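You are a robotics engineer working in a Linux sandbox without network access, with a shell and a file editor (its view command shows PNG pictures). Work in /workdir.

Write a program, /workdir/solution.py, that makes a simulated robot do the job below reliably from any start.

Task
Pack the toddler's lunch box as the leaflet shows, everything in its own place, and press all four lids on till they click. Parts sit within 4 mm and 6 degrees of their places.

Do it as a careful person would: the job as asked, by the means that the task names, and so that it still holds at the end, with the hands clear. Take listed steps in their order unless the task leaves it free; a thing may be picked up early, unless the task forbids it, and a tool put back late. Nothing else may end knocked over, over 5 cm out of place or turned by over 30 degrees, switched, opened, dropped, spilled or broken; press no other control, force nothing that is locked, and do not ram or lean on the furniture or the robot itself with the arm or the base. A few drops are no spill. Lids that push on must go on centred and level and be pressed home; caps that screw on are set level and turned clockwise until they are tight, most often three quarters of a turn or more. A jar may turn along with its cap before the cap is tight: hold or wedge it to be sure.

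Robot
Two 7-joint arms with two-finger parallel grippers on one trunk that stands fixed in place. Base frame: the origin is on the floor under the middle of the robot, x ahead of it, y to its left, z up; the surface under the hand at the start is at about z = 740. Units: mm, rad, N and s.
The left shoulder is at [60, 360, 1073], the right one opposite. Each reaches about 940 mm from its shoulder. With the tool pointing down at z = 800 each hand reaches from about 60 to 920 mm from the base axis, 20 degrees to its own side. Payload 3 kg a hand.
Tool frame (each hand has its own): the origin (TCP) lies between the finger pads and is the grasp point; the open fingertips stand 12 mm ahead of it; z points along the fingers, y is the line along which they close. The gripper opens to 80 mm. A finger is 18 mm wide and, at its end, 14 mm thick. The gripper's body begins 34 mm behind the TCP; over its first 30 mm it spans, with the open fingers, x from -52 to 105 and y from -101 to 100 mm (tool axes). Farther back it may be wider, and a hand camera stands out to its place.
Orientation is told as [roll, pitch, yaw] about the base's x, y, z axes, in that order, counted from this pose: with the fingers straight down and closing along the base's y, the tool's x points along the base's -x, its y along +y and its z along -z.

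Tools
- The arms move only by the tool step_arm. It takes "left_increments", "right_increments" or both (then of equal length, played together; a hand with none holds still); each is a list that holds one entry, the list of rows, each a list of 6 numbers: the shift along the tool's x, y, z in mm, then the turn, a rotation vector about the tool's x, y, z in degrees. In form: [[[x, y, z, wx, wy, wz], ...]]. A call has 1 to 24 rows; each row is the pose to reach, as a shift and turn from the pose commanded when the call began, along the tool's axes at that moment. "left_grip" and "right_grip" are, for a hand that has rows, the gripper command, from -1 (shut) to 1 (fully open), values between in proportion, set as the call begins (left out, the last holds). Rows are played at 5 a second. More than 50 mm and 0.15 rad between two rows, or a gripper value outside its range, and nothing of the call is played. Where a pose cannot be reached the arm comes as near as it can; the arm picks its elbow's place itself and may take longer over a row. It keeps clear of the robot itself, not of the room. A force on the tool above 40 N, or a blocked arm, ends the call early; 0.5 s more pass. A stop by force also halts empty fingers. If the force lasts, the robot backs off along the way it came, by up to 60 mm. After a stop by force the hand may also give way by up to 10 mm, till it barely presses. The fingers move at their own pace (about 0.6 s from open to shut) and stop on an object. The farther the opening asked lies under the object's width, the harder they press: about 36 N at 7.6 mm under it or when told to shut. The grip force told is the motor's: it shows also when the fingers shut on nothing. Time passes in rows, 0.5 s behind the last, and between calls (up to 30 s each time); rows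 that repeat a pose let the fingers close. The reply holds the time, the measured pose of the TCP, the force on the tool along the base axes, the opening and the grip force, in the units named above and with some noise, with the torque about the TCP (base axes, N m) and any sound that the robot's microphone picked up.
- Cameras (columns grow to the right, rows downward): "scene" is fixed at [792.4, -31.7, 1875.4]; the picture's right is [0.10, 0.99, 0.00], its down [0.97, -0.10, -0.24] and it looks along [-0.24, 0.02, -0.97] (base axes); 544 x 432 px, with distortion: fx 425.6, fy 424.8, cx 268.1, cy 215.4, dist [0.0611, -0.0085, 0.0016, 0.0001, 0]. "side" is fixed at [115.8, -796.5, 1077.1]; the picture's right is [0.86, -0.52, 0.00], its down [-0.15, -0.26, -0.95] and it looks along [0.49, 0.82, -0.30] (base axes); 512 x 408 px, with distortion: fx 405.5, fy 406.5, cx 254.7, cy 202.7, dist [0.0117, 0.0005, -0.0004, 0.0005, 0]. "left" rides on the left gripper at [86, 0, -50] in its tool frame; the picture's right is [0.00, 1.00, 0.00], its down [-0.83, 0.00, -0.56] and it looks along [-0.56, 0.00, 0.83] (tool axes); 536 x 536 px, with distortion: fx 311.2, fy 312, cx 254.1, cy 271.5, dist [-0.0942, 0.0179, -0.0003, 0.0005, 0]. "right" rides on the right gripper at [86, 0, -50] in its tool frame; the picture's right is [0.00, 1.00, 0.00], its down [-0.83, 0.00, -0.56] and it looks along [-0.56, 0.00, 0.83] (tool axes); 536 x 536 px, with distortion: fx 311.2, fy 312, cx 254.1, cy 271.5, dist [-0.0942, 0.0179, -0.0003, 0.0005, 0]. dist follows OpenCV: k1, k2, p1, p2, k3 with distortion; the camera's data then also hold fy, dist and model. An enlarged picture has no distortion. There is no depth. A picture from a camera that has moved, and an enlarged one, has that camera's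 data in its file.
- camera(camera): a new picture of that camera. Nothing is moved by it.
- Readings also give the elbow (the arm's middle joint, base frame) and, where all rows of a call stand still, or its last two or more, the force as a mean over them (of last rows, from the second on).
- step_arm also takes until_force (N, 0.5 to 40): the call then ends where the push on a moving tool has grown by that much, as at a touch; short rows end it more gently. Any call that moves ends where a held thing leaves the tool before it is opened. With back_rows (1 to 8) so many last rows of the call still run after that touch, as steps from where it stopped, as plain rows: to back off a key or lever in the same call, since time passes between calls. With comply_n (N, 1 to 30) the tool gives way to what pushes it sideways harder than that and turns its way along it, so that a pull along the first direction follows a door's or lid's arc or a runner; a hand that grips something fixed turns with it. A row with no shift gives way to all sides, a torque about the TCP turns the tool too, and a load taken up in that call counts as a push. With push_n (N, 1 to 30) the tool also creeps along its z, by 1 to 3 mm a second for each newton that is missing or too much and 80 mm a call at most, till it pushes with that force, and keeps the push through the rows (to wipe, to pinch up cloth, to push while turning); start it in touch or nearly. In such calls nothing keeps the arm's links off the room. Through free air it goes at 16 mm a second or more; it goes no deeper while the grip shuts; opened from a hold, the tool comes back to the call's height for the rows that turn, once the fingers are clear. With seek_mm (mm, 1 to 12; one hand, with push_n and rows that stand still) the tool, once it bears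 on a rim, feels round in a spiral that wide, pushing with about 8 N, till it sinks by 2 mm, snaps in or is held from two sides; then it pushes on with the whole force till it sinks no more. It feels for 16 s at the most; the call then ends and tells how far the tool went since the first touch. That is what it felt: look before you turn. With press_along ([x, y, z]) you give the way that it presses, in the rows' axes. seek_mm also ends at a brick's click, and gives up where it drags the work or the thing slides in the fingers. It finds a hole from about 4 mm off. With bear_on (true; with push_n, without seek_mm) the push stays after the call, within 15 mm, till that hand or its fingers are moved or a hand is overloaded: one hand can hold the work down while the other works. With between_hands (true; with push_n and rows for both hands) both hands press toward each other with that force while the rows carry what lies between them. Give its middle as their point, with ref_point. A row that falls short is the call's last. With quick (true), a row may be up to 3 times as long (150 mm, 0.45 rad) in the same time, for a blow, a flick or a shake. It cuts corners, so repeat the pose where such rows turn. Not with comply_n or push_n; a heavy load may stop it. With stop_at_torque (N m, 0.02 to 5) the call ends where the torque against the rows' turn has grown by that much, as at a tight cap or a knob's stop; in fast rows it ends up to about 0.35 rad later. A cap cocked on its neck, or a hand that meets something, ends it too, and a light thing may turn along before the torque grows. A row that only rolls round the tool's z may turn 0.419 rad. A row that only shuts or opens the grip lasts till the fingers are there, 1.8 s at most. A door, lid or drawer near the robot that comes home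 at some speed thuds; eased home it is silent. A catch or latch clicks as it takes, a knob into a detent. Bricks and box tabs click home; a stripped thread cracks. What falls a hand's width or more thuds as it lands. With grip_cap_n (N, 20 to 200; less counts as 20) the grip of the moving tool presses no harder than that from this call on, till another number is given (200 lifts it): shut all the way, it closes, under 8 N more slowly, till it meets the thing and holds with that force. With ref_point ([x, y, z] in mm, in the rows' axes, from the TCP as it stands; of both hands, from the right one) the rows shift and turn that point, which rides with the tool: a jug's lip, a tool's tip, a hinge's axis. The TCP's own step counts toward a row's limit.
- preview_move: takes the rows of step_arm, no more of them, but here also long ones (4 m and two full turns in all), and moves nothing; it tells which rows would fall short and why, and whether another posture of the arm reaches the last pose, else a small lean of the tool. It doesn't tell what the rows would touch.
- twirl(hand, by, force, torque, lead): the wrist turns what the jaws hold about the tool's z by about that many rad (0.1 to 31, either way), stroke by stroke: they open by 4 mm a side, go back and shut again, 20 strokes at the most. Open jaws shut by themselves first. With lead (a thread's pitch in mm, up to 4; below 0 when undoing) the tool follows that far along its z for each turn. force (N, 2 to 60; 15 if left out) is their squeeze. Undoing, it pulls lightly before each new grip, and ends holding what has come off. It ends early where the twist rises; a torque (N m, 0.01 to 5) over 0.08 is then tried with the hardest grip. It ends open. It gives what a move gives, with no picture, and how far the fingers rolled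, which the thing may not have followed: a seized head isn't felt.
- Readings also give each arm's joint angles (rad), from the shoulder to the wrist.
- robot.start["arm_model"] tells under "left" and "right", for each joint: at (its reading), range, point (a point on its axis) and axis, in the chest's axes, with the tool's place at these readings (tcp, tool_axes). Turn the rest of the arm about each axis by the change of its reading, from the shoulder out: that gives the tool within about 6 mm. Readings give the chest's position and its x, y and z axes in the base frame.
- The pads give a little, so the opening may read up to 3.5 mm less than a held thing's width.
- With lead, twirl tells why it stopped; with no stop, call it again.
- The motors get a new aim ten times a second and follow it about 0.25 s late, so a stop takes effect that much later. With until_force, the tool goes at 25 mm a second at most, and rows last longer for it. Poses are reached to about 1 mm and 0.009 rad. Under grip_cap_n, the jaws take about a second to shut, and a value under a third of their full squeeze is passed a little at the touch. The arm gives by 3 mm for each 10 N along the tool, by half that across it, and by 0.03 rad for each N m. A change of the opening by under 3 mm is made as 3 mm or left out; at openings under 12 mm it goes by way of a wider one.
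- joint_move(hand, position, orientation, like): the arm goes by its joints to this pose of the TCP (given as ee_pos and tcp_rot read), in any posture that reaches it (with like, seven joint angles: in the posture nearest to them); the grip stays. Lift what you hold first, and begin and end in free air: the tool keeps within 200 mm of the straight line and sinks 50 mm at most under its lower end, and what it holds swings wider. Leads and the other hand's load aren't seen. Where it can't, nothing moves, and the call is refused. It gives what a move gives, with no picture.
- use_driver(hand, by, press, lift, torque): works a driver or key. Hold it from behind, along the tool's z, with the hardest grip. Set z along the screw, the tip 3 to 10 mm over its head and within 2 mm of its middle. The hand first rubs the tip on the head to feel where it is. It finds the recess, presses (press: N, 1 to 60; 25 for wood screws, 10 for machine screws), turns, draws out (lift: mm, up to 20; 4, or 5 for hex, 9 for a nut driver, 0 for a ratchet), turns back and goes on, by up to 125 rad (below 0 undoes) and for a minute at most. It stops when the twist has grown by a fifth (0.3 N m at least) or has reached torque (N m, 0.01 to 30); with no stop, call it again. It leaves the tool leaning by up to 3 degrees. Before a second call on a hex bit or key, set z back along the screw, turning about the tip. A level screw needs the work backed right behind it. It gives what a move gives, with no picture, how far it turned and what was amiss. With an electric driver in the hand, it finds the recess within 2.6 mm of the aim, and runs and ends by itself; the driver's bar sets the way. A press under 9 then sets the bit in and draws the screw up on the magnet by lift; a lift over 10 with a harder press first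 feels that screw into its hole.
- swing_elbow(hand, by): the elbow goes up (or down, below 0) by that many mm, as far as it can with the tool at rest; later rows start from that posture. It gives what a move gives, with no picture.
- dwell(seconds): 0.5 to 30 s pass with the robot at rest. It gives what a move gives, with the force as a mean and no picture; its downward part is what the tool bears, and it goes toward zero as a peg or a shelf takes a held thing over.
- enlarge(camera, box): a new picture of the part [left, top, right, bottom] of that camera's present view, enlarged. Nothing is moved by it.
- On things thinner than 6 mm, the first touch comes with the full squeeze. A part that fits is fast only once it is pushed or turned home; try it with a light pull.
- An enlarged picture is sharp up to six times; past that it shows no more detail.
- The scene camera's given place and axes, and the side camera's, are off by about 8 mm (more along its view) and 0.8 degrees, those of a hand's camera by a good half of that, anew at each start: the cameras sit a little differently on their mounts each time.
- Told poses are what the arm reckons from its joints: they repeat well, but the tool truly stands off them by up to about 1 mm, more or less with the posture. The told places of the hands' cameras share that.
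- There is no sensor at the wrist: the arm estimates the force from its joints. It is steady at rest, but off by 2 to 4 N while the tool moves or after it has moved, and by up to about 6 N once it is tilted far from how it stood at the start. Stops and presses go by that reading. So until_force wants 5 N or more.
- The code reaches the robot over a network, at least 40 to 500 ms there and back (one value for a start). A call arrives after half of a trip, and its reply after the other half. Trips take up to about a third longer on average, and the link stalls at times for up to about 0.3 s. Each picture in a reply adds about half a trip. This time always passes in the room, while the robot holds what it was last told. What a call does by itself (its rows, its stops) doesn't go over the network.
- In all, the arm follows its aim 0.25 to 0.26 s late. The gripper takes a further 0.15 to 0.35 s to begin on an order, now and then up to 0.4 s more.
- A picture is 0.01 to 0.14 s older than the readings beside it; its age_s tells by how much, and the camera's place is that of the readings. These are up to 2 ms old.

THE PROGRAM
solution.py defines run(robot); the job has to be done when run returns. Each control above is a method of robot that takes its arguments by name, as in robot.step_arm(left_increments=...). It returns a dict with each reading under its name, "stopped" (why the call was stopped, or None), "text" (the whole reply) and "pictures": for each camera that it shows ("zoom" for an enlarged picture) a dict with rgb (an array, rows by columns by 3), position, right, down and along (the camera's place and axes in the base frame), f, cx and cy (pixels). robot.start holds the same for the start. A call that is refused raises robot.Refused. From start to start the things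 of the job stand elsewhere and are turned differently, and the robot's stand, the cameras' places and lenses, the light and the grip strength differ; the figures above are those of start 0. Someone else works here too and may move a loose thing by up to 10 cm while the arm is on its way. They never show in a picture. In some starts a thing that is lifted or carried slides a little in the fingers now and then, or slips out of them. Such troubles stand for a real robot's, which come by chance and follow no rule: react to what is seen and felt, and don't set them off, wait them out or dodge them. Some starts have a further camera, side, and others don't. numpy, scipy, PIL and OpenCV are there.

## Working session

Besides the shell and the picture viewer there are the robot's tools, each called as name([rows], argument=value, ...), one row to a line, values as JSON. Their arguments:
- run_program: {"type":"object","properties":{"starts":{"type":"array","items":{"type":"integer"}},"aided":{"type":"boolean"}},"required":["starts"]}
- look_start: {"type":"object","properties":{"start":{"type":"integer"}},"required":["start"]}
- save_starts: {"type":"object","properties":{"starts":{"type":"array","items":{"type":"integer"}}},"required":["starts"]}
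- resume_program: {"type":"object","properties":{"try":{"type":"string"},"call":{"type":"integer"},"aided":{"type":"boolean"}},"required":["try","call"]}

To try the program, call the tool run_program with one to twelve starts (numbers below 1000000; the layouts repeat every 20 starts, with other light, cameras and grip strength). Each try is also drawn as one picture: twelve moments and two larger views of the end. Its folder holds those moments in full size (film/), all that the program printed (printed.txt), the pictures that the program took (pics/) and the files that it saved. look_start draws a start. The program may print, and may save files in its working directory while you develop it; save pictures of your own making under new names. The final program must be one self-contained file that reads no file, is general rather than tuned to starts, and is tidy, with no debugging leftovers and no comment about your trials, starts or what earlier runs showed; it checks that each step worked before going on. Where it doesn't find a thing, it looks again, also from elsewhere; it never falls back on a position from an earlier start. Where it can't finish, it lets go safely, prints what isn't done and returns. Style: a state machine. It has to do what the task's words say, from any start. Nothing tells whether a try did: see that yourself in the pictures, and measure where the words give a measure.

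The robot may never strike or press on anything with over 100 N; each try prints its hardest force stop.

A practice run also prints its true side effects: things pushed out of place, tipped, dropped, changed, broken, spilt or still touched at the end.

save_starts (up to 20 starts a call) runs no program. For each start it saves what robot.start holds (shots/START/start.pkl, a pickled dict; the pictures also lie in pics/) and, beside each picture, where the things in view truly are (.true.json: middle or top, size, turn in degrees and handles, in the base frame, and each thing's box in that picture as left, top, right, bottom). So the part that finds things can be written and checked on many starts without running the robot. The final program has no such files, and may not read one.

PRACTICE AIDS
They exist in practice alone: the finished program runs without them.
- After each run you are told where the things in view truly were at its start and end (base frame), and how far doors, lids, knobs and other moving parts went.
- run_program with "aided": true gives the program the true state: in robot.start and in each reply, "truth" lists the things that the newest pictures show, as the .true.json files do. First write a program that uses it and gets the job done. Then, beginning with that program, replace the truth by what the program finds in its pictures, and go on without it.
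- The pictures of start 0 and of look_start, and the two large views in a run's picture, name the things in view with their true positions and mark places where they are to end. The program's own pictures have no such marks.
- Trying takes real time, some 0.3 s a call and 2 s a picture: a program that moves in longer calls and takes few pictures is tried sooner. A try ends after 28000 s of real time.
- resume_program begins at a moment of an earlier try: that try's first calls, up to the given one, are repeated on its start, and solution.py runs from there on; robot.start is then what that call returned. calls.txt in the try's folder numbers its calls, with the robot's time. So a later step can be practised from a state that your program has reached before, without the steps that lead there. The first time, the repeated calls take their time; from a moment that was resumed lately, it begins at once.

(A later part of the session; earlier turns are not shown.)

run_program(starts=[96,97,98,99,120,121,122,124], aided=true)

```text
start 96: the program ran to its end; ended at 707 s after 408 calls; force stops 0; side effects: none; picture: runs/037_start96/film.png
truly, at the start (base frame, mm): lunch box middle [645.0, 6.0, 768.0], turned -88.0 degrees; long divider middle [786.0, 261.0, 764.0], turned -96.0 degrees; short divider middle [715.0, 269.0, 764.0], turned -96.0 degrees; short divider middle [750.0, 265.0, 764.0], turned -96.0 degrees; purple snack pot middle [596.0, -305.0, 759.0], turned -102.0 degrees; green snack pot middle [580.0, -506.0, 759.0], turned 153.0 degrees; orange snack pot middle [589.0, -166.0, 759.0], turned 63.0 degrees; sandwich square middle [637.0, 284.0, 761.0], turned 116.0 degrees; rice cake middle [540.0, 310.0, 758.0], turned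 -12.0 degrees; sandwich square middle [581.0, 397.0, 761.0], turned -88.0 degrees; rice cake middle [437.0, 282.0, 748.0], turned -52.0 degrees; mini muffin middle [529.0, 202.0, 770.0], turned 17.0 degrees; ice pack middle [785.0, -6.0, 763.0], turned -92.0 degrees; chunky spoon middle [487.0, 116.0, 748.0], turned -167.0 degrees; chunky fork middle [488.0, 21.0, 748.0], turned 122.0 degrees; snack pot lid middle [483.0, -106.0, 745.0], turned -97.0 degrees
truly, at the end (base frame, mm): lunch box middle [649.0, 9.0, 768.0], turned -88.0 degrees; long divider middle [630.0, 22.0, 762.0], turned -88.0 degrees; short divider middle [629.0, 57.0, 762.0], turned 2.0 degrees; short divider middle [632.0, -12.0, 762.0], turned 2.0 degrees; purple snack pot middle [663.0, 93.0, 763.0], turned -86.0 degrees; green snack pot middle [664.0, 24.0, 763.0], turned -159.0 degrees; orange snack pot middle [665.0, -44.0, 763.0], turned 80.0 degrees; sandwich square middle [596.0, 91.0, 755.0], turned 92.0 degrees; rice cake middle [598.0, -47.0, 752.0], turned 5.0 degrees; sandwich square middle [595.0, 91.0, 777.0], turned -178.0 degrees; rice cake middle [600.0, -48.0, 768.0], turned -20.0 degrees; mini muffin middle [598.0, 23.0, 764.0], turned 64.0 degrees; ice pack middle [634.0, -96.0, 767.0], turned -178.0 degrees; chunky spoon middle [714.0, 70.0, 752.0], turned -88.0 degrees; chunky fork middle [717.0, -48.0, 752.0], turned -88.0 degrees; snack pot lid middle [663.0, 93.0, 781.0], turned -68.0 degrees

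start 97: the program ran to its end; ended at 937 s after 444 calls; force stops 0; side effects: none; picture: runs/037_start97/film.png
truly, at the start (base frame, mm): lunch box middle [595.0, -50.0, 768.0], turned -90.0 degrees; long divider middle [754.0, 266.0, 764.0], turned -82.0 degrees; short divider middle [683.0, 256.0, 764.0], turned -82.0 degrees; short divider middle [718.0, 261.0, 764.0], turned -82.0 degrees; purple snack pot middle [535.0, -345.0, 759.0], turned -110.0 degrees; green snack pot middle [526.0, -443.0, 759.0], turned 45.0 degrees; orange snack pot middle [549.0, -248.0, 759.0], turned -76.0 degrees; sandwich square middle [743.0, 425.0, 751.0], turned 68.0 degrees; rice cake middle [475.0, 239.0, 758.0], turned -70.0 degrees; sandwich square middle [476.0, 406.0, 758.0], turned -15.0 degrees; rice cake middle [459.0, 141.0, 754.0], turned 1.0 degrees; mini muffin middle [583.0, 156.0, 770.0], turned 105.0 degrees; ice pack middle [761.0, 80.0, 763.0], turned -149.0 degrees; chunky spoon middle [436.0, 29.0, 748.0], turned -100.0 degrees; chunky fork middle [437.0, -72.0, 748.0], turned 172.0 degrees; snack pot lid middle [450.0, -184.0, 745.0], turned -68.0 degrees
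truly, at the end (base frame, mm): lunch box middle [599.0, -46.0, 768.0], turned -90.0 degrees; long divider middle [582.0, -32.0, 762.0], turned -90.0 degrees; short divider middle [582.0, -67.0, 762.0], turned 0.0 degrees; short divider middle [582.0, 2.0, 762.0], turned 0.0 degrees; purple snack pot middle [615.0, 38.0, 763.0], turned -80.0 degrees; green snack pot middle [615.0, -32.0, 763.0], turned 90.0 degrees; orange snack pot middle [615.0, -100.0, 763.0], turned -60.0 degrees; sandwich square middle [548.0, 37.0, 755.0], turned 0.0 degrees; rice cake middle [548.0, -102.0, 752.0], turned -24.0 degrees; sandwich square middle [548.0, 38.0, 777.0], turned 0.0 degrees; rice cake middle [548.0, -101.0, 768.0], turned 9.0 degrees; mini muffin middle [548.0, -32.0, 764.0], turned 135.0 degrees; ice pack middle [581.0, -150.0, 767.0], turned 0.0 degrees; chunky spoon middle [666.0, 14.0, 752.0], turned -90.0 degrees; chunky fork middle [666.0, -104.0, 752.0], turned -90.0 degrees; snack pot lid middle [615.0, -100.0, 781.0], turned -53.0 degrees

start 98: the program ran to its end; ended at 1056 s after 513 calls; force stops 0; side effects: none; picture: runs/037_start98/film.png
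truly, at the start (base frame, mm): lunch box middle [685.0, -11.0, 768.0], turned -87.0 degrees; long divider middle [850.0, 298.0, 764.0], turned -91.0 degrees; short divider middle [778.0, 300.0, 764.0], turned -91.0 degrees; short divider middle [814.0, 299.0, 764.0], turned -91.0 degrees; purple snack pot middle [724.0, -193.0, 759.0], turned 63.0 degrees; green snack pot middle [613.0, -459.0, 759.0], turned 19.0 degrees; orange snack pot middle [839.0, -191.0, 759.0], turned 159.0 degrees; sandwich square middle [568.0, 495.0, 751.0], turned 117.0 degrees; rice cake middle [675.0, 229.0, 758.0], turned 162.0 degrees; sandwich square middle [799.0, 501.0, 751.0], turned 124.0 degrees; rice cake middle [708.0, 349.0, 758.0], turned 134.0 degrees; mini muffin middle [938.0, 281.0, 760.0], turned 136.0 degrees; ice pack middle [847.0, 122.0, 763.0], turned -110.0 degrees; chunky spoon middle [556.0, 79.0, 748.0], turned -80.0 degrees; chunky fork middle [532.0, -67.0, 748.0], turned -65.0 degrees; snack pot lid middle [696.0, -282.0, 745.0], turned -84.0 degrees
truly, at the end (base frame, mm): lunch box middle [695.0, -10.0, 768.0], turned -87.0 degrees; long divider middle [676.0, 3.0, 762.0], turned -87.0 degrees; short divider middle [678.0, -31.0, 762.0], turned 3.0 degrees; short divider middle [674.0, 38.0, 762.0], turned 3.0 degrees; purple snack pot middle [705.0, 75.0, 763.0], turned 81.0 degrees; green snack pot middle [710.0, 8.0, 763.0], turned 68.0 degrees; orange snack pot middle [713.0, -61.0, 763.0], turned -180.0 degrees; sandwich square middle [638.0, 70.0, 777.0], turned 94.0 degrees; rice cake middle [646.0, -66.0, 768.0], turned 61.0 degrees; sandwich square middle [638.0, 70.0, 755.0], turned 93.0 degrees; rice cake middle [646.0, -68.0, 752.0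], turned 145.0 degrees; mini muffin middle [642.0, 2.0, 764.0], turned 110.0 degrees; ice pack middle [682.0, -113.0, 767.0], turned 3.0 degrees; chunky spoon middle [757.0, 53.0, 752.0], turned -87.0 degrees; chunky fork middle [764.0, -64.0, 752.0], turned -87.0 degrees; snack pot lid middle [705.0, 75.0, 782.0], turned -54.0 degrees

start 99: the program ran to its end; ended at 959 s after 496 calls; force stops 0; side effects: none; picture: runs/037_start99/film.png
truly, at the start (base frame, mm): lunch box middle [595.0, -150.0, 768.0], turned -90.0 degrees; long divider middle [746.0, 140.0, 764.0], turned -90.0 degrees; short divider middle [674.0, 140.0, 764.0], turned -90.0 degrees; short divider middle [710.0, 140.0, 764.0], turned -90.0 degrees; purple snack pot middle [579.0, -541.0, 759.0], turned 129.0 degrees; green snack pot middle [466.0, -569.0, 759.0], turned -62.0 degrees; orange snack pot middle [526.0, -330.0, 759.0], turned -22.0 degrees; sandwich square middle [521.0, 23.0, 761.0], turned -177.0 degrees; rice cake middle [510.0, 319.0, 748.0], turned 31.0 degrees; sandwich square middle [630.0, 294.0, 756.0], turned 28.0 degrees; rice cake middle [395.0, 101.0, 748.0], turned 62.0 degrees; mini muffin middle [854.0, 239.0, 760.0], turned -93.0 degrees; ice pack middle [735.0, -111.0, 763.0], turned -105.0 degrees; chunky spoon middle [441.0, -66.0, 748.0], turned 63.0 degrees; chunky fork middle [434.0, -210.0, 748.0], turned 2.0 degrees; snack pot lid middle [432.0, -322.0, 745.0], turned 28.0 degrees
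truly, at the end (base frame, mm): lunch box middle [597.0, -149.0, 768.0], turned -90.0 degrees; long divider middle [579.0, -134.0, 762.0], turned -90.0 degrees; short divider middle [580.0, -169.0, 762.0], turned 180.0 degrees; short divider middle [579.0, -100.0, 762.0], turned 0.0 degrees; purple snack pot middle [613.0, -66.0, 763.0], turned 175.0 degrees; green snack pot middle [613.0, -135.0, 763.0], turned -18.0 degrees; orange snack pot middle [613.0, -204.0, 763.0], turned -7.0 degrees; sandwich square middle [546.0, -66.0, 755.0], turned -180.0 degrees; rice cake middle [545.0, -204.0, 768.0], turned -60.0 degrees; sandwich square middle [545.0, -65.0, 777.0], turned 0.0 degrees; rice cake middle [545.0, -204.0, 752.0], turned -14.0 degrees; mini muffin middle [545.0, -135.0, 764.0], turned 147.0 degrees; ice pack middle [578.0, -252.0, 767.0], turned 180.0 degrees; chunky spoon middle [664.0, -88.0, 752.0], turned -90.0 degrees; chunky fork middle [664.0, -207.0, 752.0], turned -90.0 degrees; snack pot lid middle [613.0, -66.0, 781.0], turned 59.0 degrees

start 120: the program ran to its end; ended at 853 s after 481 calls; force stops 0; side effects: none; picture: runs/037_start120/film.png
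truly, at the start (base frame, mm): lunch box middle [645.0, 50.0, 768.0], turned -90.0 degrees; long divider middle [792.0, 333.0, 764.0], turned -90.0 degrees; short divider middle [720.0, 332.0, 764.0], turned -90.0 degrees; short divider middle [756.0, 332.0, 764.0], turned -90.0 degrees; purple snack pot middle [623.0, -435.0, 759.0], turned -27.0 degrees; green snack pot middle [502.0, -125.0, 759.0], turned -134.0 degrees; orange snack pot middle [596.0, -131.0, 759.0], turned 84.0 degrees; sandwich square middle [634.0, 326.0, 761.0], turned 79.0 degrees; rice cake middle [474.0, 323.0, 748.0], turned 4.0 degrees; sandwich square middle [820.0, 151.0, 751.0], turned -89.0 degrees; rice cake middle [937.0, 374.0, 748.0], turned -171.0 degrees; mini muffin middle [636.0, 508.0, 765.0], turned 100.0 degrees; ice pack middle [828.0, 42.0, 763.0], turned 57.0 degrees; chunky spoon middle [485.0, 190.0, 748.0], turned -11.0 degrees; chunky fork middle [498.0, 59.0, 748.0], turned 54.0 degrees; snack pot lid middle [518.0, -432.0, 745.0], turned -78.0 degrees
truly, at the end (base frame, mm): lunch box middle [649.0, 52.0, 768.0], turned -90.0 degrees; long divider middle [631.0, 66.0, 762.0], turned -90.0 degrees; short divider middle [631.0, 101.0, 762.0], turned 0.0 degrees; short divider middle [632.0, 32.0, 762.0], turned 0.0 degrees; purple snack pot middle [664.0, 136.0, 763.0], turned 33.0 degrees; green snack pot middle [666.0, 68.0, 763.0], turned -133.0 degrees; orange snack pot middle [665.0, -1.0, 763.0], turned 85.0 degrees; sandwich square middle [597.0, 136.0, 755.0], turned 0.0 degrees; rice cake middle [598.0, -3.0, 752.0], turned 19.0 degrees; sandwich square middle [596.0, 135.0, 777.0], turned 180.0 degrees; rice cake middle [598.0, -3.0, 768.0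], turned 159.0 degrees; mini muffin middle [599.0, 66.0, 764.0], turned 174.0 degrees; ice pack middle [633.0, -52.0, 767.0], turned 0.0 degrees; chunky spoon middle [715.0, 110.0, 752.0], turned -89.0 degrees; chunky fork middle [716.0, -7.0, 752.0], turned -90.0 degrees; snack pot lid middle [666.0, 68.0, 781.0], turned -33.0 degrees

start 121: the program ran to its end; ended at 1222 s after 583 calls; force stops 0; side effects: lunch fork on the floor; picture: runs/037_start121/film.png
truly, at the start (base frame, mm): lunch box middle [695.0, -50.0, 768.0], turned -90.0 degrees; long divider middle [867.0, 199.0, 764.0], turned -106.0 degrees; short divider middle [798.0, 219.0, 764.0], turned -106.0 degrees; short divider middle [832.0, 209.0, 764.0], turned -106.0 degrees; purple snack pot middle [539.0, -540.0, 759.0], turned -179.0 degrees; green snack pot middle [834.0, -196.0, 759.0], turned 104.0 degrees; orange snack pot middle [663.0, -268.0, 759.0], turned 121.0 degrees; sandwich square middle [712.0, 427.0, 751.0], turned 60.0 degrees; rice cake middle [565.0, 125.0, 758.0], turned 150.0 degrees; sandwich square middle [589.0, 378.0, 758.0], turned -144.0 degrees; rice cake middle [578.0, 242.0, 758.0], turned -120.0 degrees; mini muffin middle [655.0, 239.0, 770.0], turned -88.0 degrees; ice pack middle [855.0, 24.0, 763.0], turned 176.0 degrees; chunky spoon middle [538.0, 13.0, 748.0], turned 91.0 degrees; chunky fork middle [542.0, -130.0, 748.0], turned 132.0 degrees; snack pot lid middle [546.0, -259.0, 745.0], turned -91.0 degrees
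truly, at the end (base frame, mm): lunch box middle [618.0, -191.0, 768.0], turned -90.0 degrees; long divider middle [600.0, -177.0, 762.0], turned -90.0 degrees; short divider middle [600.0, -211.0, 762.0], turned 0.0 degrees; short divider middle [601.0, -142.0, 762.0], turned 0.0 degrees; purple snack pot middle [635.0, -106.0, 763.0], turned -134.0 degrees; green snack pot middle [633.0, -177.0, 763.0], turned 103.0 degrees; orange snack pot middle [634.0, -244.0, 763.0], turned 137.0 degrees; sandwich square middle [567.0, -107.0, 755.0], turned 0.0 degrees; rice cake middle [567.0, -245.0, 752.0], turned 75.0 degrees; sandwich square middle [566.0, -108.0, 777.0], turned 180.0 degrees; rice cake middle [566.0, -246.0, 768.0], turned -178.0 degrees; mini muffin middle [566.0, -177.0, 764.0], turned 163.0 degrees; ice pack middle [855.0, 24.0, 763.0], turned 176.0 degrees; chunky spoon middle [534.0, 12.0, 748.0], turned 81.0 degrees; chunky fork middle [356.0, -125.0, 8.0], turned 141.0 degrees; snack pot lid middle [635.0, -106.0, 782.0], turned -63.0 degrees

start 122: the program ran to its end; ended at 839 s after 422 calls; force stops 0; side effects: none; picture: runs/037_start122/film.png
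truly, at the start (base frame, mm): lunch box middle [709.0, -116.0, 768.0], turned -83.0 degrees; long divider middle [796.0, 190.0, 764.0], turned -90.0 degrees; short divider middle [724.0, 190.0, 764.0], turned -90.0 degrees; short divider middle [760.0, 190.0, 764.0], turned -90.0 degrees; purple snack pot middle [581.0, -411.0, 759.0], turned 105.0 degrees; green snack pot middle [559.0, -571.0, 759.0], turned -133.0 degrees; orange snack pot middle [592.0, -299.0, 759.0], turned -82.0 degrees; sandwich square middle [632.0, 90.0, 759.0], turned 160.0 degrees; rice cake middle [437.0, 232.0, 748.0], turned -138.0 degrees; sandwich square middle [657.0, 365.0, 757.0], turned -98.0 degrees; rice cake middle [873.0, 170.0, 748.0], turned -147.0 degrees; mini muffin middle [530.0, 170.0, 770.0], turned -127.0 degrees; ice pack middle [782.0, 63.0, 763.0], turned 179.0 degrees; chunky spoon middle [527.0, -114.0, 748.0], turned 139.0 degrees; chunky fork middle [507.0, -206.0, 748.0], turned 16.0 degrees; snack pot lid middle [496.0, -288.0, 745.0], turned 75.0 degrees
truly, at the end (base frame, mm): lunch box middle [714.0, -115.0, 768.0], turned -84.0 degrees; long divider middle [695.0, -103.0, 762.0], turned -84.0 degrees; short divider middle [699.0, -137.0, 762.0], turned 6.0 degrees; short divider middle [691.0, -68.0, 762.0], turned 7.0 degrees; purple snack pot middle [720.0, -30.0, 763.0], turned 126.0 degrees; green snack pot middle [727.0, -98.0, 763.0], turned -81.0 degrees; orange snack pot middle [737.0, -166.0, 763.0], turned -61.0 degrees; sandwich square middle [654.0, -38.0, 777.0], turned -173.0 degrees; rice cake middle [668.0, -176.0, 752.0], turned 124.0 degrees; sandwich square middle [654.0, -38.0, 755.0], turned -83.0 degrees; rice cake middle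 [669.0, -176.0, 768.0], turned -95.0 degrees; mini muffin middle [661.0, -106.0, 764.0], turned -90.0 degrees; ice pack middle [708.0, -220.0, 767.0], turned -174.0 degrees; chunky spoon middle [773.0, -49.0, 752.0], turned -84.0 degrees; chunky fork middle [786.0, -165.0, 752.0], turned -84.0 degrees; snack pot lid middle [720.0, -30.0, 781.0], turned 90.0 degrees

start 124: the program ran to its end; ended at 746 s after 428 calls; force stops 0; side effects: none; picture: runs/037_start124/film.png
truly, at the start (base frame, mm): lunch box middle [644.0, 8.0, 768.0], turned -94.0 degrees; long divider middle [791.0, 270.0, 764.0], turned -93.0 degrees; short divider middle [719.0, 274.0, 764.0], turned -93.0 degrees; short divider middle [755.0, 272.0, 764.0], turned -93.0 degrees; purple snack pot middle [604.0, -299.0, 759.0], turned 125.0 degrees; green snack pot middle [614.0, -403.0, 759.0], turned -75.0 degrees; orange snack pot middle [573.0, -189.0, 759.0], turned 66.0 degrees; sandwich square middle [497.0, 367.0, 760.0], turned -69.0 degrees; rice cake middle [596.0, 237.0, 758.0], turned -46.0 degrees; sandwich square middle [481.0, 250.0, 756.0], turned -66.0 degrees; rice cake middle [688.0, 456.0, 748.0], turned -180.0 degrees; mini muffin middle [895.0, 303.0, 760.0], turned 145.0 degrees; ice pack middle [830.0, 33.0, 763.0], turned -66.0 degrees; chunky spoon middle [466.0, 90.0, 748.0], turned -95.0 degrees; chunky fork middle [504.0, -35.0, 748.0], turned -82.0 degrees; snack pot lid middle [480.0, -172.0, 745.0], turned 180.0 degrees
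truly, at the end (base frame, mm): lunch box middle [650.0, 9.0, 768.0], turned -94.0 degrees; long divider middle [633.0, 24.0, 762.0], turned -94.0 degrees; short divider middle [631.0, -10.0, 762.0], turned -4.0 degrees; short divider middle [636.0, 59.0, 762.0], turned -4.0 degrees; purple snack pot middle [673.0, 93.0, 763.0], turned 166.0 degrees; green snack pot middle [668.0, 23.0, 763.0], turned -49.0 degrees; orange snack pot middle [662.0, -46.0, 763.0], turned 77.0 degrees; sandwich square middle [605.0, 95.0, 777.0], turned 176.0 degrees; rice cake middle [596.0, -41.0, 752.0], turned -20.0 degrees; sandwich square middle [605.0, 95.0, 755.0], turned 176.0 degrees; rice cake middle [595.0, -43.0, 768.0], turned -139.0 degrees; mini muffin middle [600.0, 27.0, 764.0], turned 141.0 degrees; ice pack middle [625.0, -95.0, 767.0], turned -4.0 degrees; chunky spoon middle [720.0, 63.0, 752.0], turned -94.0 degrees; chunky fork middle [710.0, -54.0, 752.0], turned -93.0 degrees; snack pot lid middle [668.0, 23.0, 782.0], turned 179.0 degrees
```

```bash
cd /workdir; python rep.py 037 | cut -c1-150
```

```text
== 037_start96 ['END #408 t707 cpu46']
  purple pot: it is not under the hand
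== 037_start97 ['END #444 t937 cpu47']
  green pot: it is not under the hand
  NUDGE check
  spoon: off[3.  0.5 0. ] TRUE-err[-3.5 -1.2 -0.2] y0.0 t0/0
  NUDGE check
== 037_start98 ['END #513 t1056 cpu48']
  orange pot: it did not come up with the hand
  SEEK [(array([ 850.5, -198.9,  758.9]), 's0.96', False, 'err[-0.5  0.1 -0.1] y0.0 t0/0')] find
  pot lid: off[1.6 2.4 0. ] TRUE-
  NUDGE check
  pot lid: off[2.  2.7 0. ] TRUE-err[-1.9 -2.8  0.1] y0.0 t0/0
  NUDGE check
  muffin: via [ 660. -220.  740.]
  NUDGE check
  spoon: off[-1.6 -2.6  0. ] TRUE-err[ 1.3  1.1 -0.2] y1.0 t0/0
  NUDGE check
  box lid: it does not go down into its place
  box lid: off[2.6 2.1 0. ]
== 037_start99 ['END #496 t959 cpu67']
  short divider: off[ 3.  -0.2  0. ] TRUE-err[0. 0. 0.] y0.0 t0/0
  muffin: it did not come up with the hand
  SEEK [(array([852.8, 237.8, 760.6]), 's0.95', False, 'err[-0.2 -0.2  0.6] y0.0 t0/0')] find
  muffin: it did not come up with the hand
  SEEK [(array([852.7, 236.4, 760.5]), 's0.65', False, 'err[-0.3 -0.6  0.5] y0.0 t0/0')] find
  rice cake: via [560.  100.  750.1]
  spoon: off[ 2.6 -2.6  0. ] TRUE-err[-2.5  0.8 -0.2] y0.0 t0/0
  NUDGE check
== 037_start120 ['END #481 t853 cpu49']
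  muffin: off[ 3.4 -1.2  0. ] TRUE-err[-3.5  1.5  0.7] y0.0 t0/0
  NUDGE check
  rice cake: via [600. 420. 750.]
  NUDGE check
  ice pack: it does not go down into its place
== 037_start121 ['END #583 t1222 cpu64']
  short divider: off[ 2.8 -0.5  0. ] TRUE-err[-1.  1.  0.] y0.0 t0/0
  orange pot: there is none that a hand can take
  pot lid: there is none that a hand can take
  rice cake: via [720.  20. 740.]
  rice cake: it is not under the hand
  rice cake: via [720.  20. 740.]
  fork: there is none that a hand can take
  fork: #406 l [ 477.2 -163.7  815.2] F[-1.7 -2.3 -0.5] w20.5/0.1  ['heard: thud']
  DRAWN CLEAR
  fork: it is no longer where it was
  fork: there is none that a hand can take
  Not done: fork, spoon, ice pack, box lid
== 037_start122 ['END #422 t838 cpu44']
  short divider: off[ 4.9 -0.5  0. ] TRUE-err[-0.4 -0.   0. ] y0.0 t0/0
  pot lid: off[2.9 0.6 0. ] TRUE-err[-2.3 -1.3  1.1] y0.0 t0/0
  NUDGE check
  pot lid: off[2.5 0.6 0. ] TRUE-err[-2.3 -1.3  1.1] y0.0 t0/0
  NUDGE check
== 037_start124 ['END #428 t746 cpu44']
  NUDGE check
  spoon: off[-2.9 -2.6  0. ] TRUE-err[ 3.4  1.  -0.2] y1.0 t0/0
  NUDGE check
```

```bash
cd /workdir; ls; ls runs | tail -20; wc -l src/*; cat build.sh
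```

```text
a.png
b.png
bak
board.png
build.sh
c.png
col.py
collect.py
cover.png
cut.pkl
cut2.pkl
data.py
dbg.py
dbg.txt
devlib.py
e1.py
e2.py
e3.py
e4.py
e5.py
e6.py
e7.py
ed.py
geo.py
gs.py
hk1.txt
hk2.txt
hk3.txt
hook.txt
hook_dent.txt
leaf.png
leaf.py
leafref.png
lg.py
m.py
meas.py
meas2.py
p1.py
p2.py
p3.py
p4.py
p5.py
p6.py
pics
rep.py
runs
sh.py
shots
shp.py
shp2.py
solution.py
src
st.py
start0
t1.py
t10.py
t2.py
t3.py
t4.py
t5.py
t6.py
t7.py
t8.py
t9.py
tr.py
u1.py
u2.py
u3.py
u4.py
u5.py
u6.py
u7.py
u8.py
u9.py
v1.py
v2.py
v3.py
v4.py
v5.py
v6.py
v7.py
v8.py
v9.py
vt.py
w1.py
w10.py
w11.py
w12.py
w2.py
w3.py
w4.py
w5.py
w6.py
w7.py
w8.py
w9.py
world20.pkl
world21.pkl
world22.pkl
world23.pkl
world24.pkl
world25.pkl
world26.pkl
world27.pkl
world28.pkl
world29.pkl
world31.pkl
world34.pkl
world38.pkl
x1.py
x2.py
x2_0.txt
x2_1.txt
x3.py
x4.py
x5.py
x6.py
x6a.txt
x6b.txt
x7.py
033_start75
034_start86
034_start87
034_start88
034_start93
035_start75
036_start83
036_start89
036_start91
036_start92
036_start94
036_start95
037_start120
037_start121
037_start122
037_start124
037_start96
037_start97
037_start98
037_start99
  242 src/a_core.py
  154 src/b_shapes.py
  358 src/c_vision.py
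  157 src/d_search.py
  410 src/e_plan.py
  225 src/f_bench.py
  423 src/g_packer.py
 1969 total
#!/bin/bash
# build.sh [final | resume RUNDIR CALL]
cd /workdir
cat src/*.py > solution.py
if [ "$1" != final ]; then
  if [ "$1" = resume ]; then python -c "
import pickle;z=pickle.load(open('runs/$2/log.pkl','rb'))['snaps'];print('RESUME=(%r,%d)'%(pickle.dumps(z[$3]).hex(),$3))" >> solution.py; fi
  cat dbg.py >> solution.py
fi
python -c "import runpy;runpy.run_path('solution.py')" && wc -l solution.py
```

```bash
cd /workdir; ls runs/037_start121 | head -30; cat runs/037_start121/printed.txt | head -100; cat runs/037_start121/dbg.txt | head -150
```

```text
calls.txt
dbg.txt
film
film.png
log.pkl
pics
printed.txt
solution.py
    calibrate lunch box v17 s0.98 n1052 d[0. 0. 0.] a0.0 err[ 0.9  0.1 -0.6] y0.1 t0/0
    calibrate lunch box v32 s0.99 n1221 d[0. 0. 0.] a0.0 err[-0.3 -0.4 -0.6] y-0.0 t0/0
 mounts [array([-4.1,  0.2,  0. , -0.2,  0.2,  0.3]), array([ 2.5, -0.5,  4. , -0.5, -0.2, -0.1])] missing {}
FIND long divider #32 t72 cpu26 j3 0.1 0.5
  plan left c33 at[868.1 199.5 764. ] pick t9 c33 o23 l1.8 g(0,p0) place z776 fall0 
    relocate long divider v35 s0.98 n92 d[-0.7 -0.1  0. ] a0.0 err[0.4 0.4 0. ] y-0.1 t0/0
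    close_in long divider v37 s0.68 n81 d[-0.4  0.1  0.1] a0.1 err[0.  0.5 0.1] y-0.2 t0/0
    grasp #40 w3.5/26.1
    load_in_hand long divider v43 s0.94 n62 d[0.2 0.  0.1] a0.2 err[0.4 2.1 1.2] y0.0 t0/0
    follow_box lunch box v43 s1.00 n95 d[1.  0.2 0.2] a0.2 err[ 0.7 -0.2 -0.5] y0.1 t0/0
     #47 l [678.1 -36.5 779. ] F[-0.7 -0.6  1.4] w3.5/26.0 row 5 (left hand): the force on the tool changed by as much as w 
    lower #47 d[ 0.7 -0.5  1.5] w3.5/26.0
     #52 l [672.3 -35.8 791.8] F[-0.7 -0.6  1.5] w0.0/18.1 row 10 (left hand): the force on the tool changed by as much as  
    follow_box lunch box v55 s0.99 n150 d[ 0.8 -1.2  0.1] a0.2 err[ 0.5  0.6 -0.6] y0.4 t0/0
    measure long divider v55 s1.00 n103 d[ 0.4 -0.4  0. ] a0.4 err[0.8 0.5 0. ] y0.3 t0/0
    CHECK off[ 0.3 -0.4  0. ] TRUE-err[0.  0.5 0. ] y0.0 t0/0
FIND short divider #55 t144 cpu27 j3 0.3 0.2
  plan left c3 at[798.9 219.5 764. ] pick t0 c1 o23 l0.0 g(-19,p0) place z776 fall0 
    relocate short divider v57 s0.98 n82 d[ 2.8 -1.1 -0. ] a0.1 err[0.6 0.4 0. ] y-0.1 t0/0
    close_in short divider v59 s0.68 n82 d[-0.5  0.2  0. ] a0.2 err[0.1 0.6 0. ] y-0.2 t0/0
    grasp #62 w3.5/26.0
    load_in_hand short divider v65 s0.55 n52 d[ 0.3 -0.8  0.1] a0.1 err[ 3.4 -0.8 11.5] y-0.4 t0/19
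    load_in_hand short divider v65 s0.52 n58 d[-0.9 -1.2  2.7] a7.4 err[ 2.2 -1.2 11.2] y-0.5 t7/19
    load_in_hand short divider v65 s0.51 n61 d[-1.  -0.9  4.2] a7.9 err[ 2.  -0.9  7.6] y-0.4 t8/19
    load_in_hand short divider v65 s0.72 n48 d[-0.6 -1.1  0.3] a4.3 err[-1.3 -1.1  3.6] y-0.3 t18/19
    follow_box lunch box v65 s0.06 n138 d[-0.4 -0.5  0. ] a0.0 err[ 84.2 141.1  -0.6] y0.4 t0/0
    follow_box lunch box v65 s0.13 n136 d[-3.5 -0.7 -0. ] a1.0 err[ 81.  140.9  -0.7] y-0.7 t0/0
    load_in_hand short divider v69 s0.56 n52 d[-0.1 -1.4  0.1] a0.1 err[-0.5 -0.8 11.1] y0.3 t18/1
    load_in_hand short divider v69 s0.55 n58 d[-0.8 -1.7  2.4] a7.4 err[-1.2 -1.1 10.4] y0.2 t11/1
    load_in_hand short divider v69 s0.54 n60 d[-0.4 -1.7  6.8] a7.3 err[-0.8 -1.1  9.8] y0.3 t11/1
    load_in_hand short divider v69 s0.71 n46 d[ 0.7 -1.9  4.3] a0.6 err[-2.  -1.3  6.2] y0.3 t4/1
    follow_box lunch box v69 s0.81 n140 d[0.9 0.7 0.5] a0.1 err[ 2.1  0.3 -0.1] y-0.2 t0/0
     #73 l [ 576.5 -211.8  780.1] F[-1.9 -0.2  2.2] w3.5/25.9 row 6 (left hand): the force on the tool changed by as much as w 
    lower #73 d[ 0.2 -1.1  5.1] w3.5/25.9
     #78 l [ 596.3 -206.7  792.3] F[-0.1 -0.5  0.1] w0.0/18.0 row 10 (left hand): the force on the tool changed by as much as  
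    follow_box lunch box v81 s1.00 n230 d[ 3.   1.2 -0.1] a0.3 err[ 1.1 -0.5 -0.8] y0.2 t0/0
    measure short divider v81 s0.58 n69 d[ 5.  -1.2 -0. ] a0.2 err[ 5.2 -0.7 -0. ] y-0.0 t0/0
    measure short divider v83 s0.66 n142 d[-2.2  0.7 -0.3] a0.2 err[ 3.  -0.  -0.3] y0.1 t0/0
    CHECK off[ 2.8 -0.5  0. ] TRUE-err[-1.  1.  0.] y0.0 t0/0
FIND short divider #83 t203 cpu29 j3 0.3 0.2
  plan left c5 at[833.8 209.3 764.1] pick t0 c2 o23 l0.0 g(-19,p0) place z776 fall0 
    relocate short divider v85 s0.99 n82 d[ 2.  -1.  -0.1] a0.3 err[0.8 0.2 0. ] y-0.3 t0/0
    close_in short divider v87 s0.66 n82 d[-0.5  0.2  0. ] a0.4 err[0.3 0.4 0. ] y-0.6 t0/0
    grasp #90 w3.5/25.8
    load_in_hand short divider v93 s0.95 n52 d[ 0.3 -1.1  0.1] a0.2 err[-0.3 -1.1  0.3] y0.3 t0/0
    follow_box lunch box v93 s0.90 n125 d[ 0.9  0.2 -0.4] a0.1 err[ 2.  -0.3 -1. ] y0.2 t0/0
    lower #97 d[ 0.5 -0.4  0.3] w3.5/25.6
     #102 l [ 600.2 -137.7  792.5] F[-2.3 -1.3  1.1] w0.0/18.8 row 9 (left hand): the force on the tool changed by as much as w 
    follow_box lunch box v105 s0.97 n184 d[ 0.1 -0.  -0.3] a0.2 err[ 1.1 -0.3 -0.9] y0.0 t0/0
    measure short divider v105 s1.00 n73 d[0.4 0.2 0. ] a0.3 err[ 0.5 -0.1  0. ] y-0.3 t0/0
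    CHECK off[0.4 0.1 0. ] TRUE-err[-1.  0.  0.] y0.0 t0/0
FIND orange pot #105 t248 cpu30 j3 0.0 0.2
orange pot: there is none that a hand can take
RECOVER orange pot #105 t248 cpu30 j3 0.0 0.2
FIND orange pot #105 t248 cpu30 j3 0.0 0.2
     #115 unwind
  plan right c11 at[ 651.7 -337.7  759.1] pick t0 c1 o69 l0.0 g(0,p0) place z793 fall10 
    relocate orange pot v125 s0.86 n103 d[-0.3  0.2 -0.1] a2.2 err[-0.6 -0.5 -0. ] y0.0 t0/0
    close_in orange pot v127 s0.85 n101 d[ 0.1  0.1 -0.3] a0.1 err[-0.5 -0.4 -0.3] y0.0 t0/0
    grasp #130 w48.3/20.7
    load_in_hand orange pot v133 s0.94 n98 d[0.2 0.2 0.6] a0.1 err[-0.3  0.2 -0. ] y0.0 t0/1
    follow_box lunch box v133 s0.99 n164 d[-1.2 -0.   0.2] a0.1 err[-0.1 -0.3 -0.4] y-0.0 t0/0
    lower #137 d[0.3 0.1 0.8] w48.3/20.9
    follow_box lunch box v141 s1.00 n181 d[-0.2 -0.2 -0.1] a0.0 err[-0.3 -0.6 -0.8] y-0.0 t0/0
    measure orange pot v141 s0.91 n112 d[-0.3  1.1  0.1] a0.5 err[-1.   0.   0.1] y0.0 t0/0
    CHECK off[-0.2  1.1  0. ] TRUE-err[-0.5 -0.5  0. ] y0.0 t0/0
FIND green pot #141 t320 cpu32 j3 0.3 0.2
  plan right c12 at[ 835.3 -195.8  758.5] pick t0 c2 o69 l0.0 g(0,p0) place z793 fall10 
    relocate green pot v143 s1.00 n114 d[-1.2 -0.7  0.3] a2.2 err[ 0.  -0.5 -0.1] y0.0 t0/0
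    close_in green pot v145 s0.99 n113 d[0.1 0.4 0.2] a0.0 err[ 0.1 -0.1  0. ] y0.0 t0/0
    grasp #148 w48.6/25.8
    load_in_hand green pot v151 s0.88 n99 d[-0.1 -0.  -0.2] a0.0 err[-0.6  0.1 -0.5] y0.0 t0/0
    follow_box lunch box v151 s1.00 n73 d[-0.1 -0.3  0.1] a0.1 err[-0.3 -0.9 -0.6] y-0.1 t0/0
    lower #155 d[-0.7 -0.3 -0.2] w48.6/25.5
    follow_box lunch box v159 s1.00 n136 d[0.2 0.  0.1] a0.1 err[-0.1 -0.9 -0.6] y0.0 t0/0
    measure green pot v159 s0.93 n112 d[-0.4 -0.4  0.1] a0.4 err[-1.  -0.7  0.1] y0.0 t0/0
    CHECK off[-0.4 -0.3  0. ] TRUE-err[-0.5  0.5  0. ] y0.0 t0/0
FIND purple pot #159 t353 cpu32 j3 0.3 0.3
  plan right c10 at[ 538.8 -540.3  758.9] pick t0 c0 o69 l0.0 g(0,p0) place z793 fall10 
    relocate purple pot v161 s1.00 n114 d[0.  0.2 0.1] a0.9 err[-0.2 -0.2 -0.1] y0.0 t0/0
    close_in purple pot v163 s1.00 n113 d[0.  0.3 0.1] a0.1 err[-0.2  0.1  0. ] y0.0 t0/0
    grasp #166 w48.3/25.8
    load_in_hand purple pot v169 s0.84 n99 d[-0.3 -0.7 -0.2] a0.1 err[-0.8 -0.6  0. ] y0.0 t0/0
    load_in_hand purple pot v169 s0.84 n99 d[-0.3 -0.7  2.8] a0.4 err[-0.8 -0.6  0.1] y0.0 t1/0
    follow_box lunch box v169 s1.00 n54 d[-0.   0.2 -0. ] a0.0 err[-0.1 -0.7 -0.7] y-0.0 t0/0
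    lower #173 d[-0.1  0.5  0.1] w48.3/25.0
    follow_box lunch box v177 s1.00 n98 d[ 0.3 -0.4  0.1] a0.1 err[ 0.1 -1.  -0.6] y0.0 t0/0
    measure purple pot v177 s0.86 n112 d[ 0.4  0.6 -0.1] a0.1 err[-0.  -0.9 -0.1] y0.0 t0/0
    CHECK off[0.4 0.6 0. ] TRUE-err[-0.5 -0.5  0. ] y0.0 t0/0
FIND pot lid #177 t388 cpu33 j3 0.3 0.3
  plan right c0 at[ 698.8 -490.   745.5] pick t0 c0 o76 l0.0 g(0,p0) place z793 fall0 
    relocate pot lid v179 s0.97 n187 d[-0.4  0.7 -0. ] a3.5 
    close_in pot lid v181 s0.96 n188 d[-0.2  0.1  0.3] a0.2 
    grasp #184 w56.0/25.7
    load_in_hand pot lid v187 s0.91 n176 d[-0.3 -0.1  0.3] a0.4 err[135.3  35.9  66.1] y0.0 t0/0
    follow_box lunch box v187 s0.90 n116 d[ 0.3  1.7 -0. ] a0.7 err[ 0.4  0.7 -0.7] y-0.7 t0/0
    lower #191 d[-0.4 -0.3  0.4] w56.0/25.3
     #196 r [ 632.5 -243.8  799.5] F[ 0.8  0.2 -0.1] w0.0/20.1 row 10 (right hand): the force on the tool changed by as much as 
     #197 r [ 634.  -243.3  798. ] F[-5.3 -1.5 27. ] w0.0/20.9  ['heard: snap']
    follow_box lunch box v200 s1.00 n180 d[-0.3 -1.2 -0.1] a0.7 err[ 0.1 -0.6 -0.7] y0.0 t0/0
    measure pot lid v200 s1.00 n178 d[ 0.1 -0.  -0.3] a0.8 
    CHECK off[-0.1  1.1  0. ] TRUE-
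FIND pot lid #200 t432 cpu34 j3 0.3 0.2
  plan right c1 at[ 609.  -358.9  745.5] pick t0 c1 o76 l0.0 g(0,p0) place z793 fall0 
    relocate pot lid v202 s0.93 n187 d[-4.3 -3.7 -0. ] a8.3 
    close_in pot lid v204 s0.93 n188 d[-0.1  0.1  0.1] a0.2 
    grasp #207 w55.7/25.0
    load_in_hand pot lid v210 s0.89 n168 d[ 0.1 -0.   0.6] a0.3 err[135.2 103.6  66.4] y0.0 t1/0
    follow_box lunch box v210 s1.00 n50 d[0.1 0.2 0. ] a0.1 err[ 0.2 -0.4 -0.6] y0.1 t0/0
    lower #214 d[-0.1  0.3 -0. ] w55.7/25.5
     #219 r [ 632.  -176.7  799.3] F[ 0.4 -1.1  0. ] w0.0/20.0 row 9 (right hand): the force on the tool changed by as much as  
     #220 r [ 634.5 -176.2  797.8] F[-5.4 -2.7 27.7] w0.0/20.5  ['heard: snap']
    follow_box lunch box v223 s1.00 n137 d[ 0.4 -0.4  0. ] a0.0 err[-0.4 -0.9 -0.6] y0.0 t0/0
    measure pot lid v223 s1.00 n179 d[-0.2 -0.3 -0.3] a0.5 
    CHECK off[-0.6 -0.6  0. ] TRUE-
FIND pot lid #223 t475 cpu35 j3 0.3 0.2
pot lid: there is none that a hand can take
RECOVER pot lid #223 t475 cpu36 j3 0.3 0.2
FIND pot lid #223 t475 cpu36 j3 0.3 0.2
  plan right c21 at[ 496.6 -283.2  745.7] pick t8 c9 o76 l0.0 g(-1,p8) place z794 fall1 
    relocate pot lid v243 s0.92 n187 d[ 0.   0.8 -0.1] a0.8 err[-0.4 -0.4  0.6] y0.0 t0/0
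    close_in pot lid v245 s0.90 n187 d[-0.4  0.2  0.2] a0.2 err[-0.7 -0.2  0.8] y0.0 t0/0
    grasp #248 w55.7/25.4
    measure purple pot v251 s0.67 n105 d[-0.1 -0.1  0.1] a0.4 err[-0.7 -0.8  0.1] y0.0 t0/0
    load_in_hand pot lid v253 s0.86 n168 d[-0.2 -0.8 -0.3] a0.4 err[-0.4 -0.8  0.6] y0.0 t0/0
    load_in_hand pot lid v253 s0.68 n167 d[-0.  -0.1 -1.9] a11.9 err[-0.1 -0.1 -3.9] y0.0 t12/0
    follow_box lunch box v253 s0.87 n27 d[-0.2  0.1 -0. ] a0.0 err[-0.6 -0.8 -0.7] y0.1 t0/0
    lower #257 d[ 0.5 -0.2 -0.3] w55.7/25.6
     #262 r [ 633.5 -107.5  799.5] F[ 0.3 -0.4 -0.6] w0.0/20.6 row 10 (right hand): the force on the tool changed by as much as ['heard: snap']
     #263 r [ 636.1 -106.5  798.9] F[-3.6 -2.6 27.5] w0.0/20.9  
    follow_box lunch box v266 s1.00 n98 d[0.2 0.2 0. ] a0.0 err[-0.4 -0.6 -0.6] y0.0 t0/0
    measure pot lid v266 s1.00 n170 d[ 1.2  0.8 -0.1] a0.3 err[-0.5 -0.7  0.1] y0.0 t0/0
    CHECK off[1.4 1.4 0. ] TRUE-err[-1.5 -1.5  0.1] y0.0 t0/0
FIND muffin #266 t560 cpu38 j3 0.4 0.5
  plan left c21 at[656.6 239.8 770.7] pick t0 c0 o69 l0.0 g(0,p0) place z793 fall18 
    relocate muffin v269 s0.90 n109 d[ 0.4 -1.2 -0.3] a2.7 err[ 2.  -0.4  0.4] y0.0 t0/0
    close_in muffin v271 s0.80 n122 d[ 0.3 -0.8 -0. ] a0.1 err[ 2.4 -1.3  0.4] y0.0 t0/0
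    grasp #275 w45.4/1.3
    load_in_hand muffin v279 s0.96 n118 d[3.7 1.9 0.1] a0.7 err[1.1 1.5 0.3] y0.0 t1/0
    follow_box lunch box v279 s1.00 n41 d[ 1.2  0.8 -0.3] a0.2 err[ 0.8  0.2 -0.9] y-0.2 t0/0
    lower #283 d[0.3 0.2 0. ] w45.4/0.8
    follow_box lunch box v287 s1.00 n117 d[ 0.6  0.3 -0. ] a0.2 err[ 1.4  0.5 -0.7] y0.0 t0/0
    measure muffin v287 s0.89 n83 d[-1.3 -0.8 -0.2] a0.6 err[0.6 0.3 0.5] y0.0 t0/0
    CHECK off[-1.3 -0.8  0. ] TRUE-err[0.5 0.5 0.7] y0.0 t0/0
FIND rice cake #287 t603 cpu39 j3 0.2 0.2
  plan right c33 at[565.8 125.  758.1] pick t0 c1 o69 l0.0 g(0,p0) place z793 fall32 
    relocate rice cake v291 s0.98 n169 d[-0.9 -0.3  0. ] a5.4 err[-0.  -0.3  0.1] y0.0 t0/0
    close_in rice cake v293 s0.95 n169 d[-0.3  0.2  0.3] a0.2 err[-0.4 -0.2  0.4] y0.0 t0/0
    grasp #297 w45.4/0.7
    load_in_hand rice cake v300 s0.70 n136 d[0.8 0.1 0.6] a0.6 err[ 0.2  0.  -0.1] y0.0 t1/1
```

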